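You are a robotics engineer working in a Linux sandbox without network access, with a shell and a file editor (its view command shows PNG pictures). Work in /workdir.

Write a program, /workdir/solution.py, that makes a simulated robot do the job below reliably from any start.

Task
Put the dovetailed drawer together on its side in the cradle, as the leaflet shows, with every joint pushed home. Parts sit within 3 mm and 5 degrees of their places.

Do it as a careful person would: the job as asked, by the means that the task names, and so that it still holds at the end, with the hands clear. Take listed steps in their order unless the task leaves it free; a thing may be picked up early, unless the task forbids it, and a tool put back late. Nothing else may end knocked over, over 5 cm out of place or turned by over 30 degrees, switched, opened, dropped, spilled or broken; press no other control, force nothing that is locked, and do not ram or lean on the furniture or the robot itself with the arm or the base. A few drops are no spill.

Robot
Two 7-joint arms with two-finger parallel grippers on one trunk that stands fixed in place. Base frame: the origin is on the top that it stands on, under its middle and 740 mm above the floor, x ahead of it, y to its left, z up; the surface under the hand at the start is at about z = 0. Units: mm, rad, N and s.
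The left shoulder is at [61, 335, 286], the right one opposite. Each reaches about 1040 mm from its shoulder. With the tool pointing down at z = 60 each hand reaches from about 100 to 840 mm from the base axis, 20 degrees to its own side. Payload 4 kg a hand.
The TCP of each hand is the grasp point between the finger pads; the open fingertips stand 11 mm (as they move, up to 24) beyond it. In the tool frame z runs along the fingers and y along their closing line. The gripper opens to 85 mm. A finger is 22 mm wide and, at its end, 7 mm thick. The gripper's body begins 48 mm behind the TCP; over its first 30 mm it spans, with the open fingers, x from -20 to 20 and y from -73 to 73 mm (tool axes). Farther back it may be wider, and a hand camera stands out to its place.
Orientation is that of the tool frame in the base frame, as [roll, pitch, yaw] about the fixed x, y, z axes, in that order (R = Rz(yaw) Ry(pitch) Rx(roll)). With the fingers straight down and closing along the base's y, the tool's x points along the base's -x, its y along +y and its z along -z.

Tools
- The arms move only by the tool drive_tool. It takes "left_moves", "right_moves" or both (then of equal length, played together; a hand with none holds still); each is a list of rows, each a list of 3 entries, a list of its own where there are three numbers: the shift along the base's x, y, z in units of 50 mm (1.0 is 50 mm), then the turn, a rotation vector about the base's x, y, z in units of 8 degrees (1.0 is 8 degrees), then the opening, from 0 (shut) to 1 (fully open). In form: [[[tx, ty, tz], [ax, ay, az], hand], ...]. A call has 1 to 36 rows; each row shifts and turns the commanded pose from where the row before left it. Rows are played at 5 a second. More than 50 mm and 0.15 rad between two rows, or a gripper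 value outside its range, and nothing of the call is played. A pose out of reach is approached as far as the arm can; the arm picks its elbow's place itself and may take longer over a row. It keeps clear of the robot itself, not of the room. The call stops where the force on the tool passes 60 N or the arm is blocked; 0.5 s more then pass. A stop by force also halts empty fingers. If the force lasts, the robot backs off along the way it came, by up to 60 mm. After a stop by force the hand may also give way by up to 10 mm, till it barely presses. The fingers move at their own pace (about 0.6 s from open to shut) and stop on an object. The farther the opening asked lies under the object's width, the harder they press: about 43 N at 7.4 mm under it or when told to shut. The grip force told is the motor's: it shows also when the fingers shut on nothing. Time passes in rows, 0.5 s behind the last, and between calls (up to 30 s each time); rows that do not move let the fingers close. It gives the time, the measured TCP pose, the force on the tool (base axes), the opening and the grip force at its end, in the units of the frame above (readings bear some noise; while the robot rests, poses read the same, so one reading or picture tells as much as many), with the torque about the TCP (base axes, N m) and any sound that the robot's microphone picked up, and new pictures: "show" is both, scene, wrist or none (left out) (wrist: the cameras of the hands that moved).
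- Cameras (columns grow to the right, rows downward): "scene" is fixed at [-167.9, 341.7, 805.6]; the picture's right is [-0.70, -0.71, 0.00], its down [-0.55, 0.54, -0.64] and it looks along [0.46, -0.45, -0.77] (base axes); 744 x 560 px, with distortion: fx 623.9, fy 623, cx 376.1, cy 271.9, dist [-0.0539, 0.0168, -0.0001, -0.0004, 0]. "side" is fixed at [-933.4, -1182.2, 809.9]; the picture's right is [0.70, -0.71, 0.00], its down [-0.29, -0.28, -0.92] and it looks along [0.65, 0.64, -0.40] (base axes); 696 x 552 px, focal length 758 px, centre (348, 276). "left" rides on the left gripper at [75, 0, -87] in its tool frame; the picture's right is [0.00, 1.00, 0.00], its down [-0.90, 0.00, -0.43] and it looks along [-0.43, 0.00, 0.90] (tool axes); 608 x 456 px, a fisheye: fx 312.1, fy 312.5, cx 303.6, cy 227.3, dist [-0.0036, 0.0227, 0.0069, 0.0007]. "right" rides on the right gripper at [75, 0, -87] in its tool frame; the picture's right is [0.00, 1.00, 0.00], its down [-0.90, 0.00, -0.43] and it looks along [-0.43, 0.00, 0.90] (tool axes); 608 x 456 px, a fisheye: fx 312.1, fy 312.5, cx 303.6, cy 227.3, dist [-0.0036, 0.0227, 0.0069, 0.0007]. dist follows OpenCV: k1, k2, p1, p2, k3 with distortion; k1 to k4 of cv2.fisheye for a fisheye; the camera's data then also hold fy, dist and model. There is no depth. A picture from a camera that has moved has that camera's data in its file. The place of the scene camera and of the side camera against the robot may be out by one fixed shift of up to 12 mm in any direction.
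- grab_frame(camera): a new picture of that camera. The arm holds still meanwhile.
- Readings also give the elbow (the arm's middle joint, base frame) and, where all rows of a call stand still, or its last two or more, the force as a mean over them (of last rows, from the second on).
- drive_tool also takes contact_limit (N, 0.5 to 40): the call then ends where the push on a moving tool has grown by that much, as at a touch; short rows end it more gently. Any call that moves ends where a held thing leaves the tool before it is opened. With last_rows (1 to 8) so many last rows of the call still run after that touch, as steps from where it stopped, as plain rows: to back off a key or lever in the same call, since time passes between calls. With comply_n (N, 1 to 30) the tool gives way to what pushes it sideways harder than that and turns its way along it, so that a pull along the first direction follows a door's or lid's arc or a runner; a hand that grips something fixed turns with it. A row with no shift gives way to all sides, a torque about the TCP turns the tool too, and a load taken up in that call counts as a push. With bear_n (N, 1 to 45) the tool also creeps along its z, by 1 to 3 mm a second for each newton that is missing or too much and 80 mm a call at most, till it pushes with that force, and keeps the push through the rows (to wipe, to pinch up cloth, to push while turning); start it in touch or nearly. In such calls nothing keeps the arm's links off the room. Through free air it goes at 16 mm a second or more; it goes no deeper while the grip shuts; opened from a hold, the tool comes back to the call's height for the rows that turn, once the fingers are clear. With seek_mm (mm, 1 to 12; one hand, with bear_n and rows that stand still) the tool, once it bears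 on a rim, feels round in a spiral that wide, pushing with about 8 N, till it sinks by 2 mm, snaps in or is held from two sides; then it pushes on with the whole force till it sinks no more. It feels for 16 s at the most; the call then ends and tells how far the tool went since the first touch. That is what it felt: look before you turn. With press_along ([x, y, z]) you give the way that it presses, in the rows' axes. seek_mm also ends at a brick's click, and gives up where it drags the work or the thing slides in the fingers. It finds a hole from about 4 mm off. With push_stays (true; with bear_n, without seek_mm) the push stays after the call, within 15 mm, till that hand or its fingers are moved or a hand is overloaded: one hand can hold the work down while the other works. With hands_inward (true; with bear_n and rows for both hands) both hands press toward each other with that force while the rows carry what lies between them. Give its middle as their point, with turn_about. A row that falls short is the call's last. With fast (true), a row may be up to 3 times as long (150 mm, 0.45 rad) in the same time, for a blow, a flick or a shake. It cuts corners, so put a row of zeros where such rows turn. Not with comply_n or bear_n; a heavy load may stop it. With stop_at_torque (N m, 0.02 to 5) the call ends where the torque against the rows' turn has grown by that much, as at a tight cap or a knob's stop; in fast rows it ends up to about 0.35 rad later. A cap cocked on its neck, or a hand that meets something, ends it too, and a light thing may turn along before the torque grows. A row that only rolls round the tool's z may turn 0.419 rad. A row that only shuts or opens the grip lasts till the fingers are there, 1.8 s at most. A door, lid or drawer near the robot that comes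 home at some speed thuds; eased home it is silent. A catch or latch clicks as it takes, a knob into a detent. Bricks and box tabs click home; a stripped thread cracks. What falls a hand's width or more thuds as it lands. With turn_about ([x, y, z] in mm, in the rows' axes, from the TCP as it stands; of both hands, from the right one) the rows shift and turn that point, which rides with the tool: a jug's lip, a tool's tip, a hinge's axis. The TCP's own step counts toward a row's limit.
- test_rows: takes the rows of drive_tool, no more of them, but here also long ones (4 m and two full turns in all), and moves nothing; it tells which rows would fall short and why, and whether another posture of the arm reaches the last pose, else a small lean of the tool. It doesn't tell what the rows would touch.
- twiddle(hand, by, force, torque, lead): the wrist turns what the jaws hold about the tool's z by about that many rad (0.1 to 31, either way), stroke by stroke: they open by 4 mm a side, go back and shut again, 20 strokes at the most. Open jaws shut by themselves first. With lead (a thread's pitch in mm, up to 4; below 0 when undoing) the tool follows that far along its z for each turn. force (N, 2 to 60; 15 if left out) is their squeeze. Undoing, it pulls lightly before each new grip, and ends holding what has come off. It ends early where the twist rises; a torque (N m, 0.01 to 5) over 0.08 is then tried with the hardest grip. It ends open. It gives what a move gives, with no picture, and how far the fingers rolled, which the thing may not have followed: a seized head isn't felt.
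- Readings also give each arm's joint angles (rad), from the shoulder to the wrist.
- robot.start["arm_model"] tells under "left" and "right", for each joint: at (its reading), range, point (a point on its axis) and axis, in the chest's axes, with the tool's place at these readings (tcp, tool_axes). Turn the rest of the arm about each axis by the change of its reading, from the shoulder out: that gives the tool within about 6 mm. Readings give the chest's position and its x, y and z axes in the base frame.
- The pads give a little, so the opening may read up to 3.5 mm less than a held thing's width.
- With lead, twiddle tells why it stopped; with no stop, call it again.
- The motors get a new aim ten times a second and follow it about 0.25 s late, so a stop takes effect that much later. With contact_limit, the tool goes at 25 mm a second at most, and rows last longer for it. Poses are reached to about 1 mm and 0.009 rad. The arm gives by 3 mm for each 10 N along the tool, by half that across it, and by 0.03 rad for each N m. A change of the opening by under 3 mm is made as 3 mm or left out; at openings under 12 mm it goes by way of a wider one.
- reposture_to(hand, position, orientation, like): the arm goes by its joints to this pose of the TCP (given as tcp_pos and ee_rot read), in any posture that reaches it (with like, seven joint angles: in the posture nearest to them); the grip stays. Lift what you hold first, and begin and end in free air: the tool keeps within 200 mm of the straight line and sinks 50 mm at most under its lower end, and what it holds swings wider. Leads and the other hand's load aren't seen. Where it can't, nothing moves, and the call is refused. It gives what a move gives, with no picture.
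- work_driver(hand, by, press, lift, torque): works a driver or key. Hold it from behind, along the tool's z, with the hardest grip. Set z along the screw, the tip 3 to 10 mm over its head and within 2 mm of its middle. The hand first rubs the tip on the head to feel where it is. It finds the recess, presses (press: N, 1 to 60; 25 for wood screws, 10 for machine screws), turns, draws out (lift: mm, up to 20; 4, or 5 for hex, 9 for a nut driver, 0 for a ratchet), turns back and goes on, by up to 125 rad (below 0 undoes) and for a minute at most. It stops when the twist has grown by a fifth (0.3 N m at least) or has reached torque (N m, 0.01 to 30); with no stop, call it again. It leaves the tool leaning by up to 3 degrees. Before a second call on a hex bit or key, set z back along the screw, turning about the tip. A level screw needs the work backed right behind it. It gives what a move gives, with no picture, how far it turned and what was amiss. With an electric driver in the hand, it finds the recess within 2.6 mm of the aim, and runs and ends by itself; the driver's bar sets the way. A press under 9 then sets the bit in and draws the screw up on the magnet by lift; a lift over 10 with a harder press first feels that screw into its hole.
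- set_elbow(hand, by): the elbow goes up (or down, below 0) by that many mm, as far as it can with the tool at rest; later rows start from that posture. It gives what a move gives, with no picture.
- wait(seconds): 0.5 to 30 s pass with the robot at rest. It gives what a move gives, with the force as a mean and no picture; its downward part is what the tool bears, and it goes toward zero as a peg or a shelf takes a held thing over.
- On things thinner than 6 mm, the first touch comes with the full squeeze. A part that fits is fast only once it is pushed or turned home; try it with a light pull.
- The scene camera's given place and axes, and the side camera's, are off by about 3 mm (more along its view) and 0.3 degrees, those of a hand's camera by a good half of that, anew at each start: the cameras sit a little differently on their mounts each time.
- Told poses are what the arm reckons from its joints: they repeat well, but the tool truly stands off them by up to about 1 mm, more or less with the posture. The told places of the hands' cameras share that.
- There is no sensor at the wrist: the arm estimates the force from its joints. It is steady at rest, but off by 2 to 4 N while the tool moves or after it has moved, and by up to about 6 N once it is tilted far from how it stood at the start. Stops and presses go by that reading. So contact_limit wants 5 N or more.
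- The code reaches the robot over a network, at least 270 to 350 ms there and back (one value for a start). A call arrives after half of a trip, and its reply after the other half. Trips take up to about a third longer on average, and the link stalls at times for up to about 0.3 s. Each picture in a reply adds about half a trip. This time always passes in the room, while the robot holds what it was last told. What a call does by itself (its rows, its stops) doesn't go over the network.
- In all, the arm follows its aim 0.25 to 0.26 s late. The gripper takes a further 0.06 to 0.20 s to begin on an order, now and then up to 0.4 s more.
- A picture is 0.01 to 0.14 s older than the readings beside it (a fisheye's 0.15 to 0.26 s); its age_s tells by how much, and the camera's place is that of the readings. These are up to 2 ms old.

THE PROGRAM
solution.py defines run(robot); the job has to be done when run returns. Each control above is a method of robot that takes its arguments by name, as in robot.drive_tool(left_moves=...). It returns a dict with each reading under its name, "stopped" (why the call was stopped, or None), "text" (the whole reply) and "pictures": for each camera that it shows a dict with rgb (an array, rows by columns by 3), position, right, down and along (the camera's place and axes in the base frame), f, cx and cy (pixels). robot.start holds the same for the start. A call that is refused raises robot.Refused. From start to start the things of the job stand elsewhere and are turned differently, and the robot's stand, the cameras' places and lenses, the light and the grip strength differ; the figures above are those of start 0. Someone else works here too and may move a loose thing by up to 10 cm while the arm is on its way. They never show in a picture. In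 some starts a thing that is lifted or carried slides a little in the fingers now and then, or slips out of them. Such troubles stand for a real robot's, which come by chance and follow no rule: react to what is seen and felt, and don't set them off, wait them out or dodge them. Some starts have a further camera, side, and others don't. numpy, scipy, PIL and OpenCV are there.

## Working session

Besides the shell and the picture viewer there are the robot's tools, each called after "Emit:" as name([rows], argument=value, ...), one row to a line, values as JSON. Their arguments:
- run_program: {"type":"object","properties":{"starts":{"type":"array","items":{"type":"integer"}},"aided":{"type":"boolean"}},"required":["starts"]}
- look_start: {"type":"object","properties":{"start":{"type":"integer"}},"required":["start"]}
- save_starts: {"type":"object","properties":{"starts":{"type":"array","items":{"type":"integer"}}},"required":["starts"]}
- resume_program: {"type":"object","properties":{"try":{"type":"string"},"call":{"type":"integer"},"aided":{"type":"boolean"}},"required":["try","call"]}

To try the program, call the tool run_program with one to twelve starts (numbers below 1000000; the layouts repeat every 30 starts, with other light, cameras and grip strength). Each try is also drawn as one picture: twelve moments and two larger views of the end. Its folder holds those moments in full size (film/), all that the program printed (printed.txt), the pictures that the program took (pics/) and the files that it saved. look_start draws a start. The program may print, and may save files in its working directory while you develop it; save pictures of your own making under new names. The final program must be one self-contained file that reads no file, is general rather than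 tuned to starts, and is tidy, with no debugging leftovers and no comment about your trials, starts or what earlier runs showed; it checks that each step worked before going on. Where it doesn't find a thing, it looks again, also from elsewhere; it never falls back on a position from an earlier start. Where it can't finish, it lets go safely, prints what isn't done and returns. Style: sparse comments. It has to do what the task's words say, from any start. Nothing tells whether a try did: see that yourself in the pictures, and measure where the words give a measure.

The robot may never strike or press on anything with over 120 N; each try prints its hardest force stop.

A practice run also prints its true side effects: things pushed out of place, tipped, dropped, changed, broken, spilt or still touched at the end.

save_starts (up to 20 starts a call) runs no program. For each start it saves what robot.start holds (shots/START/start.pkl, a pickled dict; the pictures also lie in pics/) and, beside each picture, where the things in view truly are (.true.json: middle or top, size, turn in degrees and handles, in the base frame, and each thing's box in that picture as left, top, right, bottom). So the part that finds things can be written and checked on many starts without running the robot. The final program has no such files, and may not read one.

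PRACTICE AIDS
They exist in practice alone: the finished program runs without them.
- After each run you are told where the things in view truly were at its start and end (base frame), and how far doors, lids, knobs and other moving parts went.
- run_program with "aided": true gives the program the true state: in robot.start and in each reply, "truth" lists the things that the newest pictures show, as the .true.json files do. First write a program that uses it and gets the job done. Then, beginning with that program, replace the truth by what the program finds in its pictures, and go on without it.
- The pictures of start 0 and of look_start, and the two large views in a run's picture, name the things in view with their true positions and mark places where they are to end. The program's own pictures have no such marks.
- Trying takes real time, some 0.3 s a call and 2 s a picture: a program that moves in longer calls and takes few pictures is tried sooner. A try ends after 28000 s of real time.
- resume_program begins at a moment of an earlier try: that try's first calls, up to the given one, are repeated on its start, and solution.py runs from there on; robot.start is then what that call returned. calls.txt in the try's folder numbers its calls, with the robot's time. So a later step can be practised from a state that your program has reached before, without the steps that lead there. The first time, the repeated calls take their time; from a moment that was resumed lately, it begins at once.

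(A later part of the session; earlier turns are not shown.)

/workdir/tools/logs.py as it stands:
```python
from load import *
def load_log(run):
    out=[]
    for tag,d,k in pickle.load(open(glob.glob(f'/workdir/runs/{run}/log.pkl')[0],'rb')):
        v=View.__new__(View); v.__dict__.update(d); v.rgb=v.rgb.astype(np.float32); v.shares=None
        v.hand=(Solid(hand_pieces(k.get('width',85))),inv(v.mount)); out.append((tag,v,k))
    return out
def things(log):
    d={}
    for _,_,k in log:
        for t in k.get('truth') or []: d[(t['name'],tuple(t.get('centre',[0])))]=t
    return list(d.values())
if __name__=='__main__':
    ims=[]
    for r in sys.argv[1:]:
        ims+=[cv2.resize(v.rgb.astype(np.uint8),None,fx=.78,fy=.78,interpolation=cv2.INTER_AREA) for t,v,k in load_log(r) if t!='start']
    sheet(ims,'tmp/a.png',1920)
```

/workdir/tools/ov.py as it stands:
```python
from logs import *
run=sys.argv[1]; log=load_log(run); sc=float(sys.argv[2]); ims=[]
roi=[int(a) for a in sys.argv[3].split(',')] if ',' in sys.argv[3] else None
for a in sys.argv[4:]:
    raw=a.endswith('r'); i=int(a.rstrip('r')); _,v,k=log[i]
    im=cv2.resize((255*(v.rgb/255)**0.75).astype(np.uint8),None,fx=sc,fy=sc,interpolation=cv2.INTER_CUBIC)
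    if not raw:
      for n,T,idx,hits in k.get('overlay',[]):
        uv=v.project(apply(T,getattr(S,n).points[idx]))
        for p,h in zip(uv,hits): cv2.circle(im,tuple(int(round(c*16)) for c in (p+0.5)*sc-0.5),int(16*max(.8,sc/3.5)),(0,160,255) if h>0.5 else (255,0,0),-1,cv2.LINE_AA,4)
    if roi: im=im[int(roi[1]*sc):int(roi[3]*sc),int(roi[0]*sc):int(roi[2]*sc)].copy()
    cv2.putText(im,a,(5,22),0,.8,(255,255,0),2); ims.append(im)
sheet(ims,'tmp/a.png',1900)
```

```bash
cd /workdir; grep " slip \|SETBACK\| sink \| lined \|STOP" runs/025_start94/notes.txt | awk '{v=substr($2,2)+0; if (v>=49 && v<=54) print}' | cut -c1-190; echo; grep " slip \|SETBACK\| sink \| lined \|STOP" runs/025_start92/notes.txt | awk '{v=substr($2,2)+0; if ((v>=82 && v<=90) || v==48 || v==49 || v==26) print}' | cut -c1-190;  grep " slip " runs/025_start95/notes.txt | grep "v6[45]" | cut -c1-190;  python tools/ov.py 025_start94 1.5 - 50 51 52 52r
```

```text
#213 v49 slip upper side firm=q0.72 n223 x=[ 0.17  0.2  -1.73] best=q0.72 n223 bx=[ 0.19  0.21 -2.37] moved=False
#216 v50 slip upper side firm=q0.81 n223 x=[ 0.07 -0.01 -0.72] best=q0.81 n223 bx=[ 0.06 -0.02 -0.72] moved=False
#217 v51 slip upper side firm=q0.82 n231 x=[ 0.13  6.08 -9.43] best=q0.83 n231 bx=[  0.19   6.22 -10.34] moved=False
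#219 v52 slip upper side firm=q0.27 n220 x=[-0.32 -1.1   1.74] best=q0.79 n231 bx=[ 0.27  6.41 -9.15] moved=True
#224 v52 lined upper side miss=[0.15 0.02 14.33 | 1 -1 0]
#225 v52 sink upper side to=6.50 miss=[0.48 0.62 12.42 | 10 -2 0] f=[-2.2  0.8 -1.2] stop=True
#230 v52 lined upper side miss=[0.45 -0.04 14.63 | 3 -1 0]
#231 v52 sink upper side to=6.50 miss=[0.96 0.69 12.62 | 9 -1 2] f=[-2.2  0.8 -1. ] stop=True
#233 v52 SETBACK the upper side slipped out of the fingers 

#91 v26 slip bottom firm=q0.39 n82 x=[-0.2   1.   -2.18] best=q0.45 n84 bx=[  1.85   4.21 -21.16] moved=False
#194 v48 slip second divider firm=q0.72 n120 x=[0.99 0.62 5.16] best=q0.76 n121 bx=[0.52 2.98 3.68] moved=False
#197 v49 slip second divider firm=q0.80 n121 x=[0.6 0.5 4.7] best=q0.84 n123 bx=[ 0.75  4.43 -8.94] moved=False
#334 v82 slip upper side firm=q0.76 n383 x=[-0.31 -0.13 -1.06] best=q0.76 n383 bx=[-0.31 -0.12 -1.13] moved=False
#337 v83 slip upper side firm=q0.74 n383 x=[ 0.01 -0.    0.13] best=q0.76 n383 bx=[-0.25  0.13  0.12] moved=False
#338 v84 slip upper side firm=q0.76 n383 x=[-0.01  0.02  0.02] best=q0.76 n383 bx=[-0.01  0.02  0.04] moved=False
#340 v85 slip upper side firm=q0.79 n383 x=[ 0.8   3.2  -1.01] best=q0.79 n383 bx=[ 0.82  3.27 -1.76] moved=False
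#343 v85 lined upper side miss=[-0.07 0.03 14.37 | 3 -1 -0]
#344 v85 sink upper side to=6.50 miss=[0.23 -0.37 6.47 | 3 -1 -0] f=[ 0.2  1.1 -0.2] stop=False
#345 v85 sink upper side to=-2 miss=[0.33 0.33 3.77 | 3 -1 -0] f=[1.  1.1 0.1] stop=True
#353 v85 lined upper side miss=[0.33 -0.07 13.77 | 3 -1 2]
#354 v85 sink upper side to=6.50 miss=[0.13 0.03 6.57 | 3 -1 2] f=[-0.2  0.9  0.7] stop=False
#355 v85 sink upper side to=-2 miss=[0.33 1.21 3.97 | 8 -1 3] f=[-0.2  1.9 -0.5] stop=True
#362 v86 slip upper side firm=q0.79 n383 x=[ 0.67  3.16 -7.11] best=q0.79 n383 bx=[ 0.68  3.19 -7.5 ] moved=False
#363 v87 slip upper side firm=q0.82 n383 x=[ 0.01  0.12 -1.07] best=q0.82 n383 bx=[ 0.01  0.12 -1.1 ] moved=False
#365 v88 slip upper side firm=q0.82 n383 x=[-0.01 -0.02  0.12] best=q0.83 n383 bx=[-0.   -0.03  0.19] moved=False
#369 v88 lined upper side miss=[-0.38 0.23 13.78 | 4 -7 -1]
#370 v88 sink upper side to=6.50 miss=[-0.18 0.62 6.38 | 4 -7 -1] f=[ 1.5  0.7 -1.5] stop=False
#371 v88 sink upper side to=-2 miss=[-0.16 1.16 6.08 | 11 -3 -2] f=[0.3 1.4 0.7] stop=True
#383 v88 lined upper side miss=[-0.66 0.33 14.28 | 4 -3 -0]
#384 v88 sink upper side to=6.50 miss=[-0.36 0.89 14.18 | 2 -3 -2] f=[-0.1  0.   0.4] stop=True
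#387 v89 slip upper side firm=q0.83 n384 x=[ 0.69  2.69 -4.29] best=q0.83 n384 bx=[ 0.7   2.72 -4.62] moved=False
#388 v90 slip upper side firm=q0.83 n384 x=[ 0.09  0.08 -1.52] best=q0.83 n384 bx=[ 0.09  0.08 -1.54] moved=False
#210 v64 slip upper side firm=q0.29 n383 x=[ 0.23  1.02 -8.91] best=q0.82 n384 bx=[ 1.33  5.38 -6.56] moved=True
#212 v65 slip upper side firm=q0.84 n384 x=[-0.02 -0.19  1.16] best=q0.84 n384 bx=[-0.02 -0.2   1.23] moved=False
```

View /workdir/tmp/a.png

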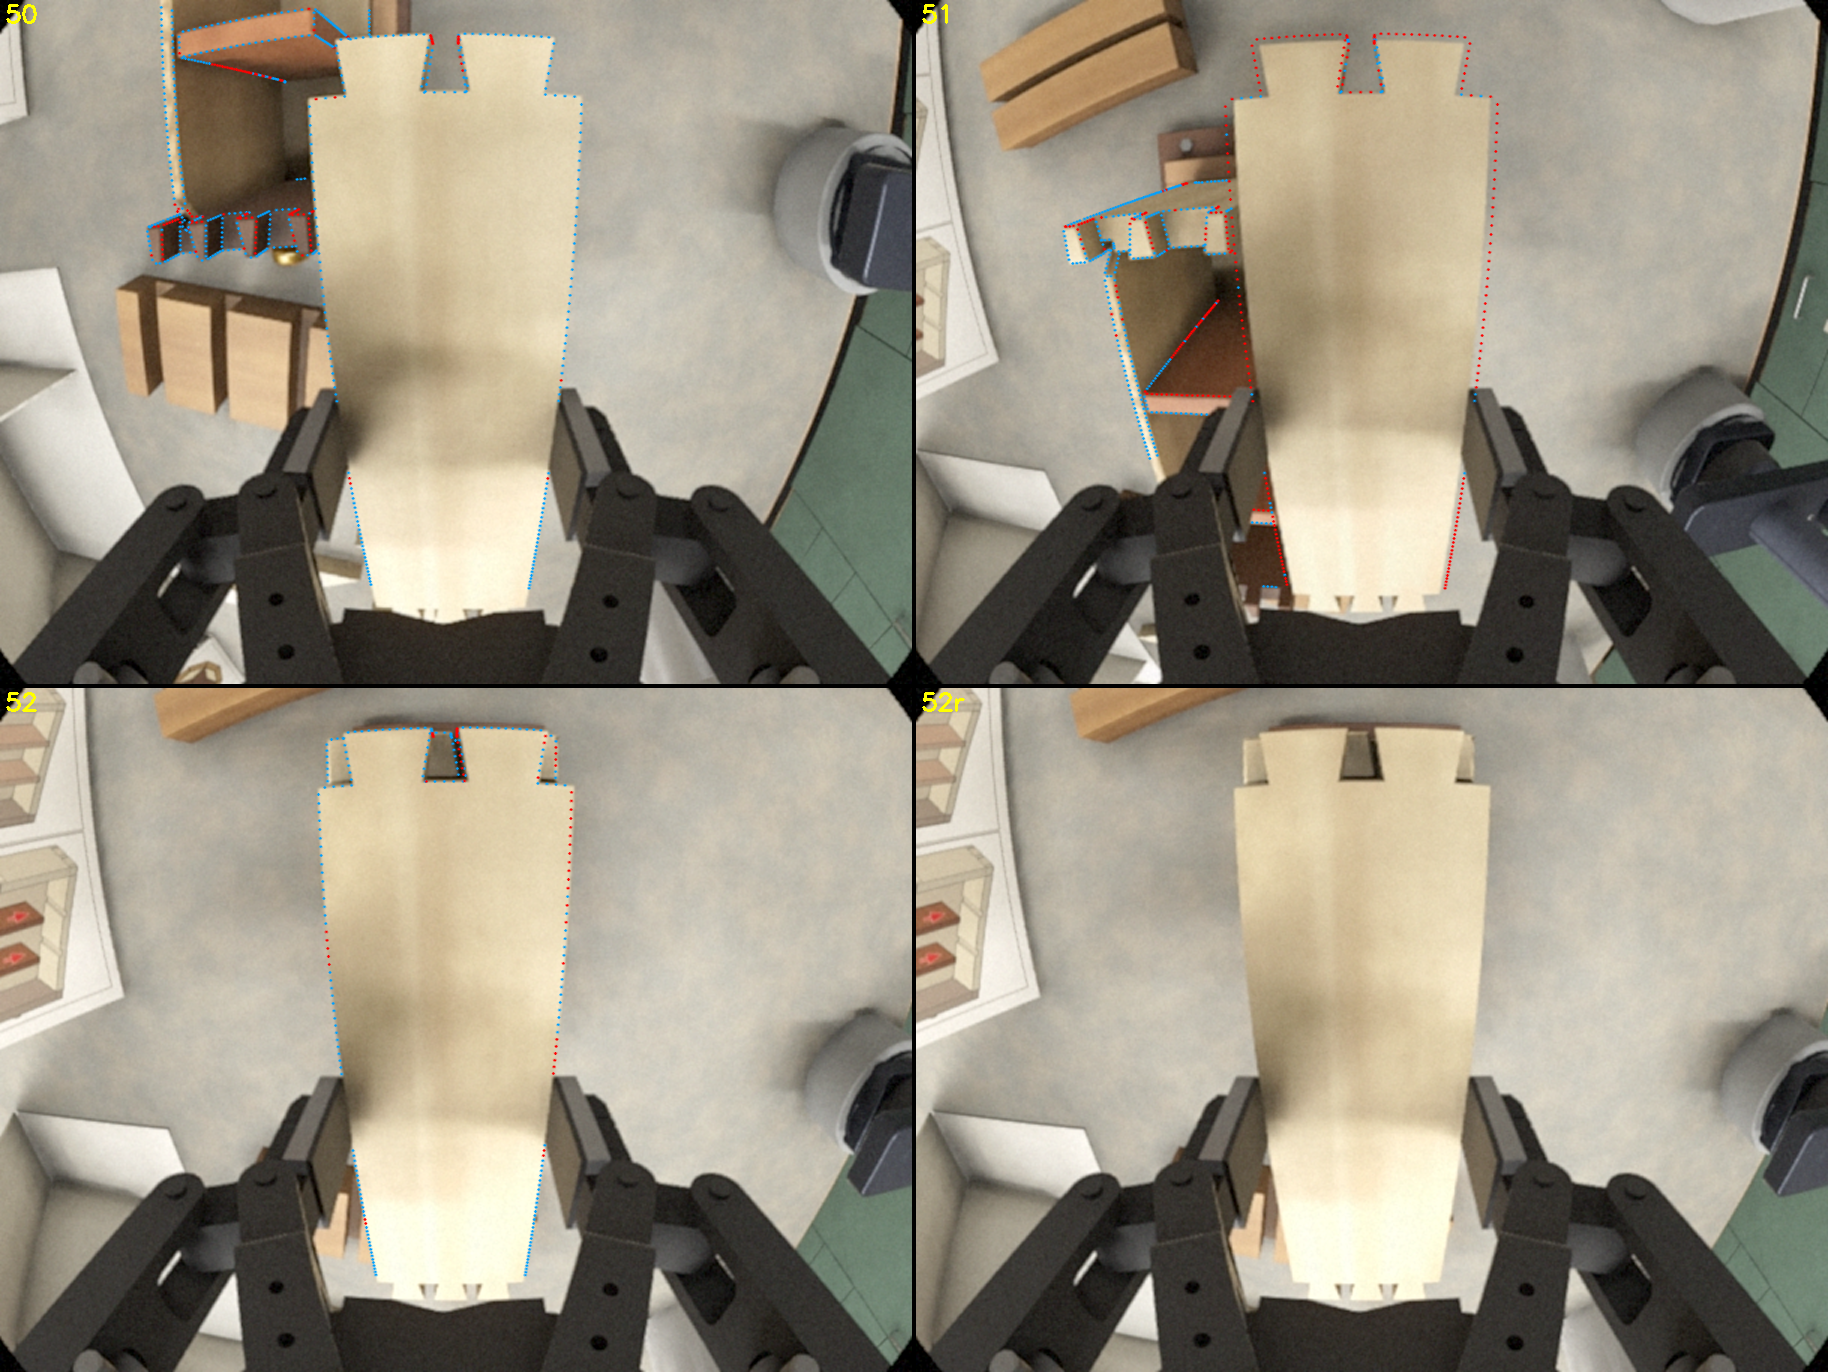

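```bash
cd /workdir; export OMP_NUM_THREADS=1 OPENBLAS_NUM_THREADS=1; grep "accept front\|plan\|SETBACK\|approach\|grip" runs/025_start103/notes.txt | head -12 | cut -c1-170; echo; grep "accept front\|plan\|SETBACK\|approach\|grip" runs/025_start114/notes.txt | head -10 | cut -c1-170; echo; for s in 92 104; do grep -B5 "SETBACK the fingers met" runs/025_start$s/notes.txt | cut -c1-170; done; grep -h relax runs/025_*/notes.txt | sed 's/.*relax //; s/ miss=\[[^ ]* [^ ]* / /; s/ |.*//' | sort | awk '{k=$1; a[k]=a[k]" "$NF} END {for (k in a) print k, a[k]}'; python tools/ov.py 025_start103 1.4 100,20,508,340 3r 10r 11r 12r; cp tmp/a.png tmp/b.png;  python tools/ov.py 025_start114 1.2 - 10r 11r
```

```text
#18 v9 accept front ok=True fit=q0.70 c0.58 m0.59 n2164 pose=[475.82 -75.54 20.38 | -890 1330 -431]
#35 v17 accept front ok=True fit=q0.71 c0.58 m0.59 n2160 pose=[475.97 -75.15 19.96 | -886 1324 -430]
#35 v17 SETBACK there is no way to take hold of the front 
#58 v28 accept front ok=True fit=q0.73 c0.58 m0.60 n2242 pose=[476.22 -74.91 20.72 | -890 1324 -437]
#58 v28 SETBACK there is no way to take hold of the front 
#79 v39 accept front ok=True fit=q0.72 c0.62 m0.64 n2069 pose=[475.45 -74.90 21.12 | -888 1328 -435]
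#79 v39 plan front hand=right cost=7.03 span=12.00 start=[428.12 -75.47 33.39 | -862 -126 296] end=[144.65 200.00 46.29 | -0 0 0]
#81 v40 accept front ok=True fit=q0.79 c0.76 m0.79 n218 pose=[476.80 -74.96 22.22 | 1726 -501 -1471]
#81 v40 approach front off=[-0.36 -1.15 1.26 | -3132 24 -27]
#81 v40 SETBACK the front isn't where it was seen 
#105 v51 accept front ok=True fit=q0.73 c0.61 m0.63 n2092 pose=[475.70 -75.50 20.87 | -887 1329 -432]
#105 v51 SETBACK there is no way to take hold of the front 

#19 v9 accept front ok=True fit=q0.80 c0.79 m0.80 n1492 pose=[218.25 166.62 28.24 | -1721 772 1724]
#36 v17 accept front ok=True fit=q0.74 c0.80 m0.74 n1833 pose=[219.88 166.27 28.27 | -658 -1471 -668]
#36 v17 plan front hand=right cost=4.48 span=12.00 start=[219.77 166.19 47.58 | -105 -249 -845] end=[190.00 8.00 47.31 | -137 -237 -1041]
#40 v18 accept front ok=True fit=q0.81 c0.54 m0.62 n226 pose=[218.33 167.09 28.00 | -661 -1467 -661]
#40 v18 approach front off=[-0.27 -0.62 1.63 | 2 1 7]
#41 v19 accept front ok=True fit=q0.80 c0.62 m0.71 n453 pose=[218.37 167.12 28.01 | -660 -1472 -661]
#41 v19 approach front off=[0.00 0.06 -0.00 | 1 -4 -2]
#44 v19 grip front width=26.50 squeeze=22.70 force=[-0.7  0.2 11.2]
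#46 v19 SETBACK the fingers missed the front 
#66 v30 accept front ok=True fit=q0.66 c0.66 m0.62 n2225 pose=[216.41 157.27 22.08 | -27 1734 -1317]

#288 v64 travel right extra=0 swing=True t=898.60
#289 v65 accept upper side ok=True fit=q0.90 c0.90 m0.90 n364 pose=[290.77 -348.60 10.04 | 30 53 -3079]
#289 v65 approach upper side off=[0.43 -0.09 -0.46 | 3 -12 -1]
#290 v66 accept upper side ok=True fit=q0.52 c0.79 m0.52 n650 pose=[290.77 -348.60 10.04 | 29 52 -3079]
#290 v66 approach upper side off=[0.00 -0.00 -0.00 | 0 -1 -0]
#293 v66 SETBACK the fingers met something on their way to the upper side 
#200 v57 travel right extra=0 swing=True t=662.50
#201 v58 accept upper side ok=True fit=q0.86 c0.96 m0.86 n421 pose=[212.44 -530.13 6.57 | -3 -0 499]
#201 v58 approach upper side off=[0.48 -0.35 -0.09 | -2 -4 -1]
#202 v59 accept upper side ok=True fit=q0.88 c0.96 m0.88 n836 pose=[212.41 -530.11 6.45 | -1 1 499]
#202 v59 approach upper side off=[-0.02 0.04 -0.12 | 2 1 0]
#205 v59 SETBACK the fingers met something on their way to the upper side 
first  -0.49 -0.69 -0.77 0.60 0.87 1.32
front  -0.20 -0.51 -0.95 -1.40 -1.66 0.26
back  -0.14 -0.27 -0.34 -0.59 -1.09 0.38
upper  0.14 0.22 0.44 0.67
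second  -0.25 0.22 0.22 0.36 0.69 0.86
bottom  -0.95 0.43 0.60 1.14 1.96 2.00
```

View /workdir/tmp/b.png

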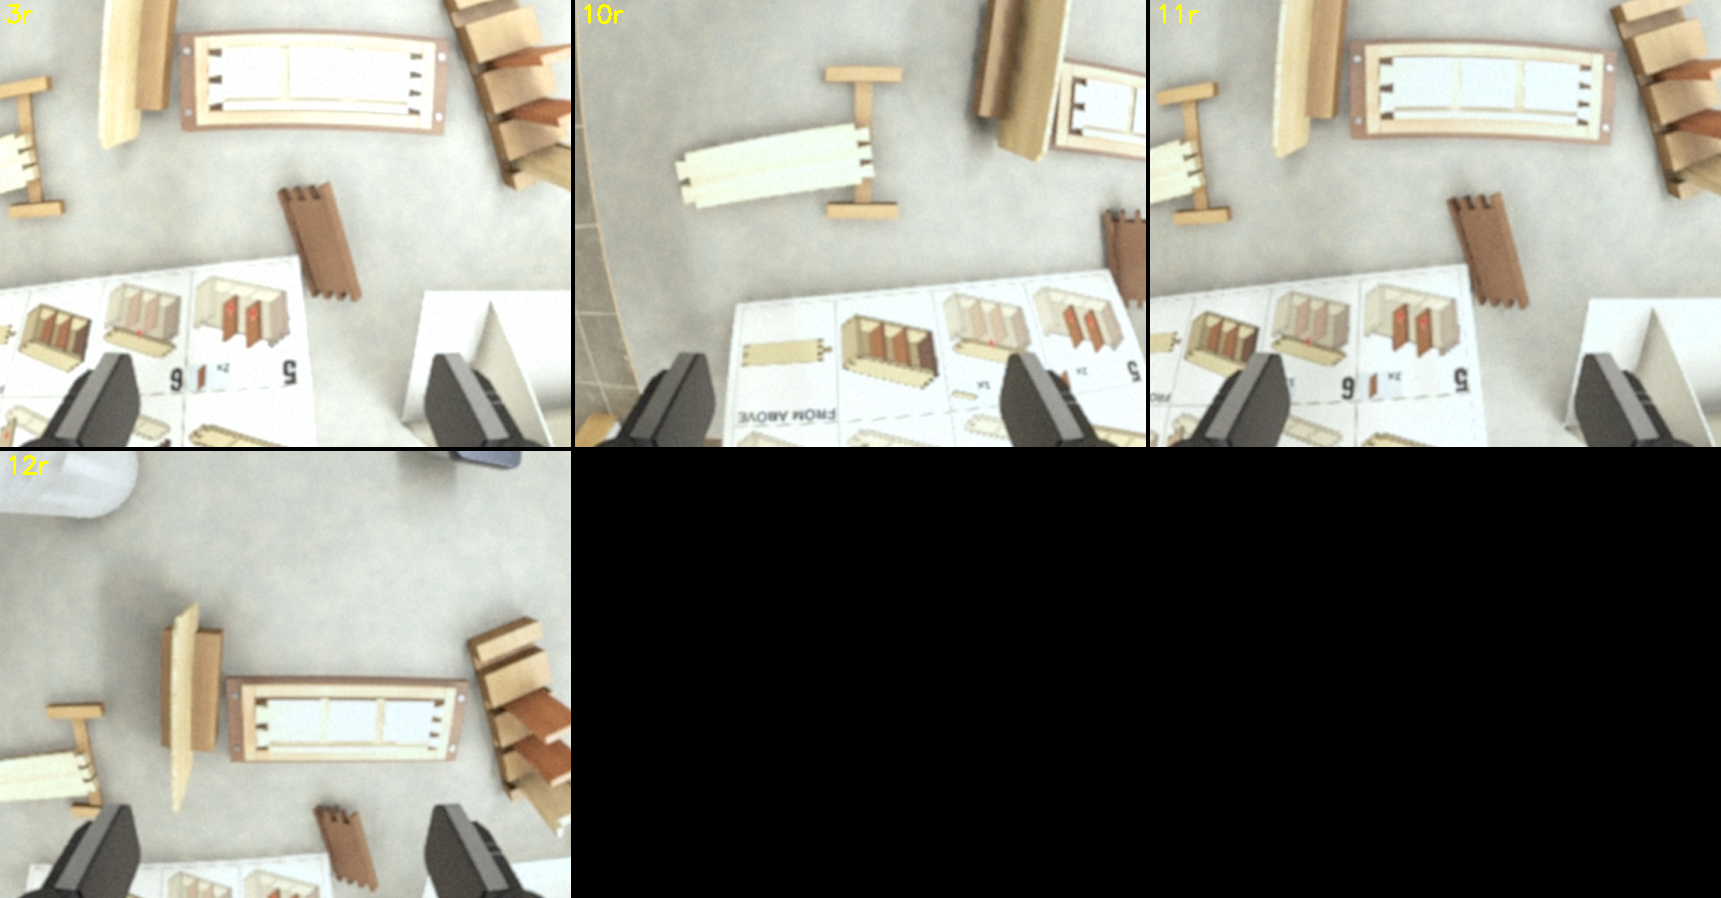

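View /workdir/tmp/a.png

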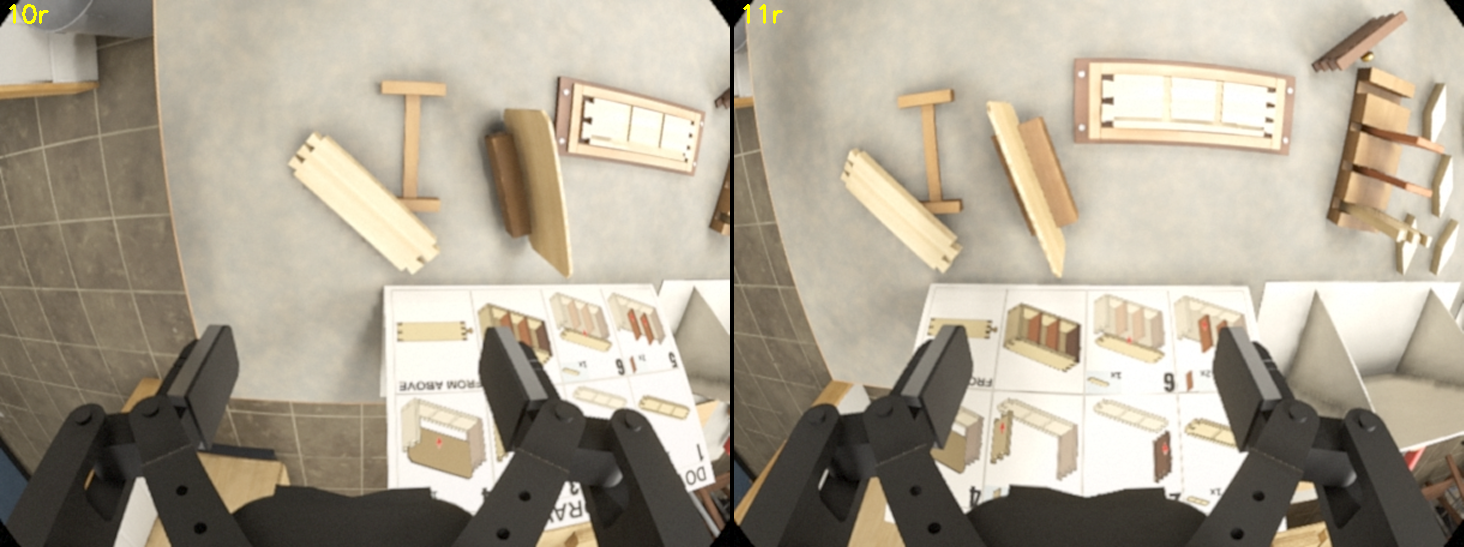

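```bash
cd /workdir; ls; wc -l src/*.py tools/*; cat src/a_geom.py src/b_parts.py
```

```text
pics
runs
shots
solution.py
src
start0
tmp
tools
   136 src/a_geom.py
   109 src/b_parts.py
   129 src/c_fit.py
   187 src/d_hand.py
   287 src/e_find.py
   120 src/f_plan.py
   538 src/g_job.py
     1 tools/b.sh
    37 tools/base.py
    35 tools/cam.py
    45 tools/dbg.py
     4 tools/dump.py
    19 tools/e1.py
    10 tools/e2.py
     7 tools/e3.py
    19 tools/e4.py
    21 tools/list.py
     5 tools/load.py
    17 tools/logs.py
    13 tools/mont.py
    13 tools/ov.py
    19 tools/resume.py
    23 tools/slides.py
    22 tools/t1.py
    14 tools/t10.py
    19 tools/t11.py
    10 tools/t12.py
    20 tools/t13.py
    15 tools/t14.py
    14 tools/t15.py
    19 tools/t16.py
     8 tools/t17.py
    13 tools/t18.py
    25 tools/t2.py
    32 tools/t20.py
    18 tools/t21.py
    20 tools/t22.py
    15 tools/t3.py
    46 tools/t4.py
     8 tools/t5.py
    11 tools/t6.py
    11 tools/t7.py
     6 tools/t8.py
    17 tools/t9.py
    10 tools/tr.py
    26 tools/x1.py
    17 tools/x2.py
    27 tools/x3.py
    21 tools/x_common.py
    59 tools/x_debug.py
  2317 total
"""Assembles the dovetailed drawer on its side in the cradle (mm, rad, N)."""
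import functools
import itertools

import cv2
import numpy as np
from scipy import ndimage
from scipy.spatial import ConvexHull, cKDTree
from scipy.spatial.transform import Rotation

X, Y, Z = np.eye(3)
DEG = np.pi / 180


# ---------------------------------------------------------------- poses

def unit(v):
    return v / (np.linalg.norm(v, axis=-1, keepdims=True) + 1e-12)


def turn(v):
    return cv2.Rodrigues(np.asarray(v, float))[0]


def turn_of(R):
    return Rotation.from_matrix(R).as_rotvec()


def pose(p=(0, 0, 0), R=np.eye(3)):
    T = np.eye(4)
    T[:3, :3], T[:3, 3] = R, p
    return T


def inv(T):
    return pose(-T[:3, :3].T @ T[:3, 3], T[:3, :3].T)


def apply(T, P):
    return np.asarray(P, float) @ T[:3, :3].T + T[:3, 3]


def twist(x):
    return pose(x[:3], turn(x[3:6]))


def twist_of(T):
    return np.r_[T[:3, 3], turn_of(T[:3, :3])]


def shifted(T, d):
    return pose(d) @ T


def angle_between(A, B):
    return np.linalg.norm(turn_of(A[:3, :3] @ B[:3, :3].T))


def heading(v):
    return np.arctan2(v[1], v[0])


# ---------------------------------------------------------------- solids

def box(x, y, z):
    return np.array(list(itertools.product(x, y, z)), float)


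def prism(outline, z):
    return np.array([(x, y, h) for x, y in outline for h in z], float)


class Solid:
    """A union of convex pieces, each given by its corners."""

    def __init__(self, pieces):
        self.pieces = [np.asarray(p, float) for p in pieces]
        self.hulls = [ConvexHull(p) for p in self.pieces]
        faces = [np.unique(np.round(h.equations, 5), axis=0) for h in self.hulls]
        most = max(map(len, faces))
        self.faces = np.array([np.resize(f, (most, 4)) for f in faces], np.float32)
        self.corners = np.vstack(self.pieces)

    def gaps(self, P):
        """Distance (at least) from each point to the solid; negative inside."""
        P = np.asarray(P, np.float32)
        out = np.full(len(P), np.inf, np.float32)
        for f in self.faces:
            np.minimum(out, (f[:, :3] @ P.T + f[:, 3:]).max(0), out=out)
        return out

    def entry(self, eye, P):
        """Fraction of the way from the eye to each point at which the solid is met."""
        way = (np.asarray(P) - eye).astype(np.float32).T
        first = np.full(len(P), np.inf, np.float32)
        for f in self.faces:
            rate = f[:, :3] @ way
            rate[np.abs(rate) < 1e-6] = 1e-6
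            t = -(f[:, :3] @ eye.astype(np.float32) + f[:, 3])[:, None] / rate
            enter = np.where(rate < 0, t, 0).max(0)
            leave = np.where(rate > 0, t, np.inf).min(0)
            np.minimum(first, np.where(enter < leave, enter, np.inf), out=first)
        return first


class Shape(Solid):
    """A solid with sample points along its true edges and on its skin."""

    def __init__(self, pieces, step=2.0, round_pieces=()):
        super().__init__(list(pieces) + list(round_pieces))
        points, along, line = [], [], []
        for corners, hull in zip(pieces, self.hulls):
            for i, others in enumerate(hull.neighbors):
                for j in others[others > i]:
                    if hull.equations[i, :3] @ hull.equations[j, :3] > 0.999:
                        continue
                    a, b = corners[np.intersect1d(hull.simplices[i], hull.simplices[j])]
                    length = np.linalg.norm(b - a)
                    if length < 2.4:
                        continue
                    n = max(1, int((length - 1) / (step if length > 20 else 0.75 * step)))
                    s = (0.5 + (length - 1) * (np.arange(n) + 0.5) / n) / length
                    points.append(a + s[:, None] * (b - a))
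                    along.append(np.tile(unit(b - a), (n, 1)))
                    line.append(np.full(n, len(line)))
        P, T, line = np.vstack(points), np.vstack(along), np.concatenate(line)
        u = unit(np.cross(T, [0.31, 0.57, 0.76]))
        angles = np.arange(24) * np.pi / 12
        ring = np.cos(angles)[:, None, None] * u + np.sin(angles)[:, None, None] * np.cross(T, u)
        outside = self.gaps((P + 0.1 * ring).reshape(-1, 3)).reshape(24, -1) > 1e-4
        keep = (outside.sum(0) > 2) & (np.abs(outside.sum(0) - 12) > 1)
        for i, j in sorted(cKDTree(np.hstack([P, 9 * np.abs(T)])).query_pairs(0.3 * step)):
            if keep[i] and np.linalg.norm(np.cross(P[j] - P[i], T[i])) < 0.05:
                keep[j] = False
        self.points, self.along, self.line = P[keep], T[keep], line[keep]
        self.outward = unit((ring * outside[..., None]).sum(0))[keep]


# ---------------------------------------------------------------- the parts
# Every part's frame is at its middle, with the axes that it has in the finished
# drawer: x toward the bottom panel, y toward the front, z up.

HALF_WIDTH, HALF_LENGTH, BOARD = 28.0, 95.0, 12.0
SHOULDER = HALF_LENGTH - BOARD
INNER_HEIGHT = 96.0
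PIN_LENGTH = 11.5
GROOVE, GROOVE_DEPTH = (16.7, 21.3), 4.3
HOUSING, HOUSING_WIDTH = 27.7, 8.6
PLAY, TAPER = 0.3, 2.0
SLOT_FLOOR = 8.0
FRONT_PINS = [(-28, -21.9), (-12.0, -5.2), (5.2, 12.0), (21.9, 28)]
BACK_PINS = [(-28, -20.5), (-4.5, 4.5), (20.5, 28)]


def side_pieces():
    low, floor, top = -BOARD / 2, BOARD / 2 - GROOVE_DEPTH, BOARD / 2
    end = SHOULDER - PLAY
    pieces = [box((-HALF_WIDTH, HALF_WIDTH), (-end, end), (low, floor)),
              box((GROOVE[1], HALF_WIDTH), (-end, end), (floor, top))]
    near, far = HOUSING - HOUSING_WIDTH / 2, HOUSING + HOUSING_WIDTH / 2
    for y in ((-end, -far), (-near, near), (far, end)):
        pieces.append(box((-HALF_WIDTH, GROOVE[0]), y, (floor, top)))
    for sign, pins in ((1, FRONT_PINS), (-1, BACK_PINS)):
        pieces.append(box(GROOVE, (sign * (end - 0.8), sign * end), (floor, top)))
        for (_, a), (b, _) in zip(pins, pins[1:]):
            a, b = a + PLAY, b - PLAY
            pieces.append(prism([(a, sign * end), (b, sign * end), (b + TAPER, sign * HALF_LENGTH),
                                 (a - TAPER, sign * HALF_LENGTH)], (low, top)))
    return pieces


def end_pieces(pins, sign):
    """The front (sign 1) or the back (sign -1)."""
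    outer, inner = sign * BOARD / 2, -sign * BOARD / 2
    floor, h = inner + sign * GROOVE_DEPTH, INNER_HEIGHT / 2
    pieces = [box((-HALF_WIDTH, GROOVE[0]), (inner, outer), (-h, h)),
              box(GROOVE, (floor, outer), (-h, h)),
              box((GROOVE[1], HALF_WIDTH), (inner, outer), (-h, h))]
    for a, b in pins:
        narrow = (a + TAPER * (a > -HALF_WIDTH), b - TAPER * (b < HALF_WIDTH))
        outline = [(a, inner), (b, inner), (narrow[1], outer), (narrow[0], outer)]
        pieces += [prism(outline, (up * h, up * (h + PIN_LENGTH - 0.15))) for up in (1, -1)]
    return pieces


def knob_pieces():
    def rings(*profile):
        return np.array([(r * np.cos(a), y, r * np.sin(a)) for y, r in profile for a in np.arange(8) * np.pi / 4])
    return [rings((6, 3.5), (15, 3.5)), rings((14, 4), (18, 9.5), (22, 9.5), (25, 4))]


def cradle_pieces():
    z = -15.0
    return [box((-47, 47), (-124, 124), (z, z + 9)),
            box((-40.5, -28.4), (-95.4, 95.4), (z + 9, z + 17)), box((28.4, 40.5), (-95.4, 95.4), (z + 9, z + 17)),
            box((-40.5, 40.5), (-107.5, -95.4), (z + 9, z + 17)), box((-40.5, 40.5), (95.4, 107.5), (z + 9, z + 17))]


def block_pieces(width, *cuts):
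    cuts, across = [-x for x in cuts[::-1]] + list(cuts), (-width / 2, width / 2)
    return [box(cuts[::len(cuts) - 1], across, (-15, -7))] + [box(x, across, (-7, 15)) for x in zip(cuts[::2], cuts[1::2])]


SIDE = Shape(side_pieces())
UPPER = Shape([p * (1, 1, -1) for p in side_pieces()])
CRADLE = Shape(side_pieces() + cradle_pieces())
FRONT = Shape(end_pieces(FRONT_PINS, 1), round_pieces=knob_pieces())
BACK = Shape(end_pieces(BACK_PINS, -1))
DIVIDER = Shape([box((-22, 22), (-4, 4), (-51.7, 51.7))])
PANEL = Shape([np.vstack([box((-2, 2), (-86.5, 86.5), (-44, 44)), box((-2, 2), (-78.5, 78.5), (-52, 52))])])
BLOCK = Shape(block_pieces(75, 19.5, 30.5, 67.5, 82.5, 100), step=3)
PANEL_BLOCK = Shape(block_pieces(120, 3.3, 27.5), step=3)
REST = Shape([box((-58, 58), (-7, 7), (-7, 0))] + [box(x, (-34, 34), (-7, 7)) for x in ((-72, -58), (58, 72))], step=3)


# ---------------------------------------------------------------- the hand, in its tool frame

def finger_advance(width):
    """How much farther out the fingers stand at this opening than when wide open."""
    return np.sqrt(57.0 ** 2 - (width / 2 - 7.2) ** 2) - 44.7


def pad_pieces(width):
    outline = [(x * a, z + finger_advance(width)) for x, z in ((11, -27), (11, 7), (7, 11)) for a in (1, -1)]
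    return [np.array([(x, side * (width / 2 + y), z) for x, z in outline for y in across])
            for side in (1, -1) for across in [(0.0, 6.5)]]


def hand_pieces(width):
    w, a = width / 2, finger_advance(width)
    pieces = pad_pieces(width)
    for side in (1, -1):
        link = [(14, w - 1, a - 27), (14, w + 14, a - 26), (14, w + 31, a - 33), (14, max(w + 33, 66), -62),
                (20, w - 4, a - 46), (20, 4, -80), (20, 60, -100), (20, w + 12, a - 44)]
        pieces += [box((-8, 8), (side * (w + 5), side * (w + 12)), (a - 27, a)),
                   np.array([(s * x, side * y, z) for x, y, z in link for s in (1, -1)])]
    ring = [(np.cos(t), np.sin(t)) for t in np.arange(12) * np.pi / 6]
    pieces.append(np.vstack([box((-16, 16), (-19, 19), (-49, -50)), box((-30, 30), (-30, 30), (-66, -67)),
                             prism(np.multiply(ring, 39), (-100, -140))]))
    return pieces


WRIST_PIECES = [prism([(47 * np.cos(t), 47 * np.sin(t)) for t in np.arange(12) * np.pi / 6], (-140, -330)),
                box((30, 97), (-20, 20), (-127, -76)), box((30, 88), (-47, 47), (-180, -138)),
                box((-62, -30), (-15, 15), (-118, -73))]
```

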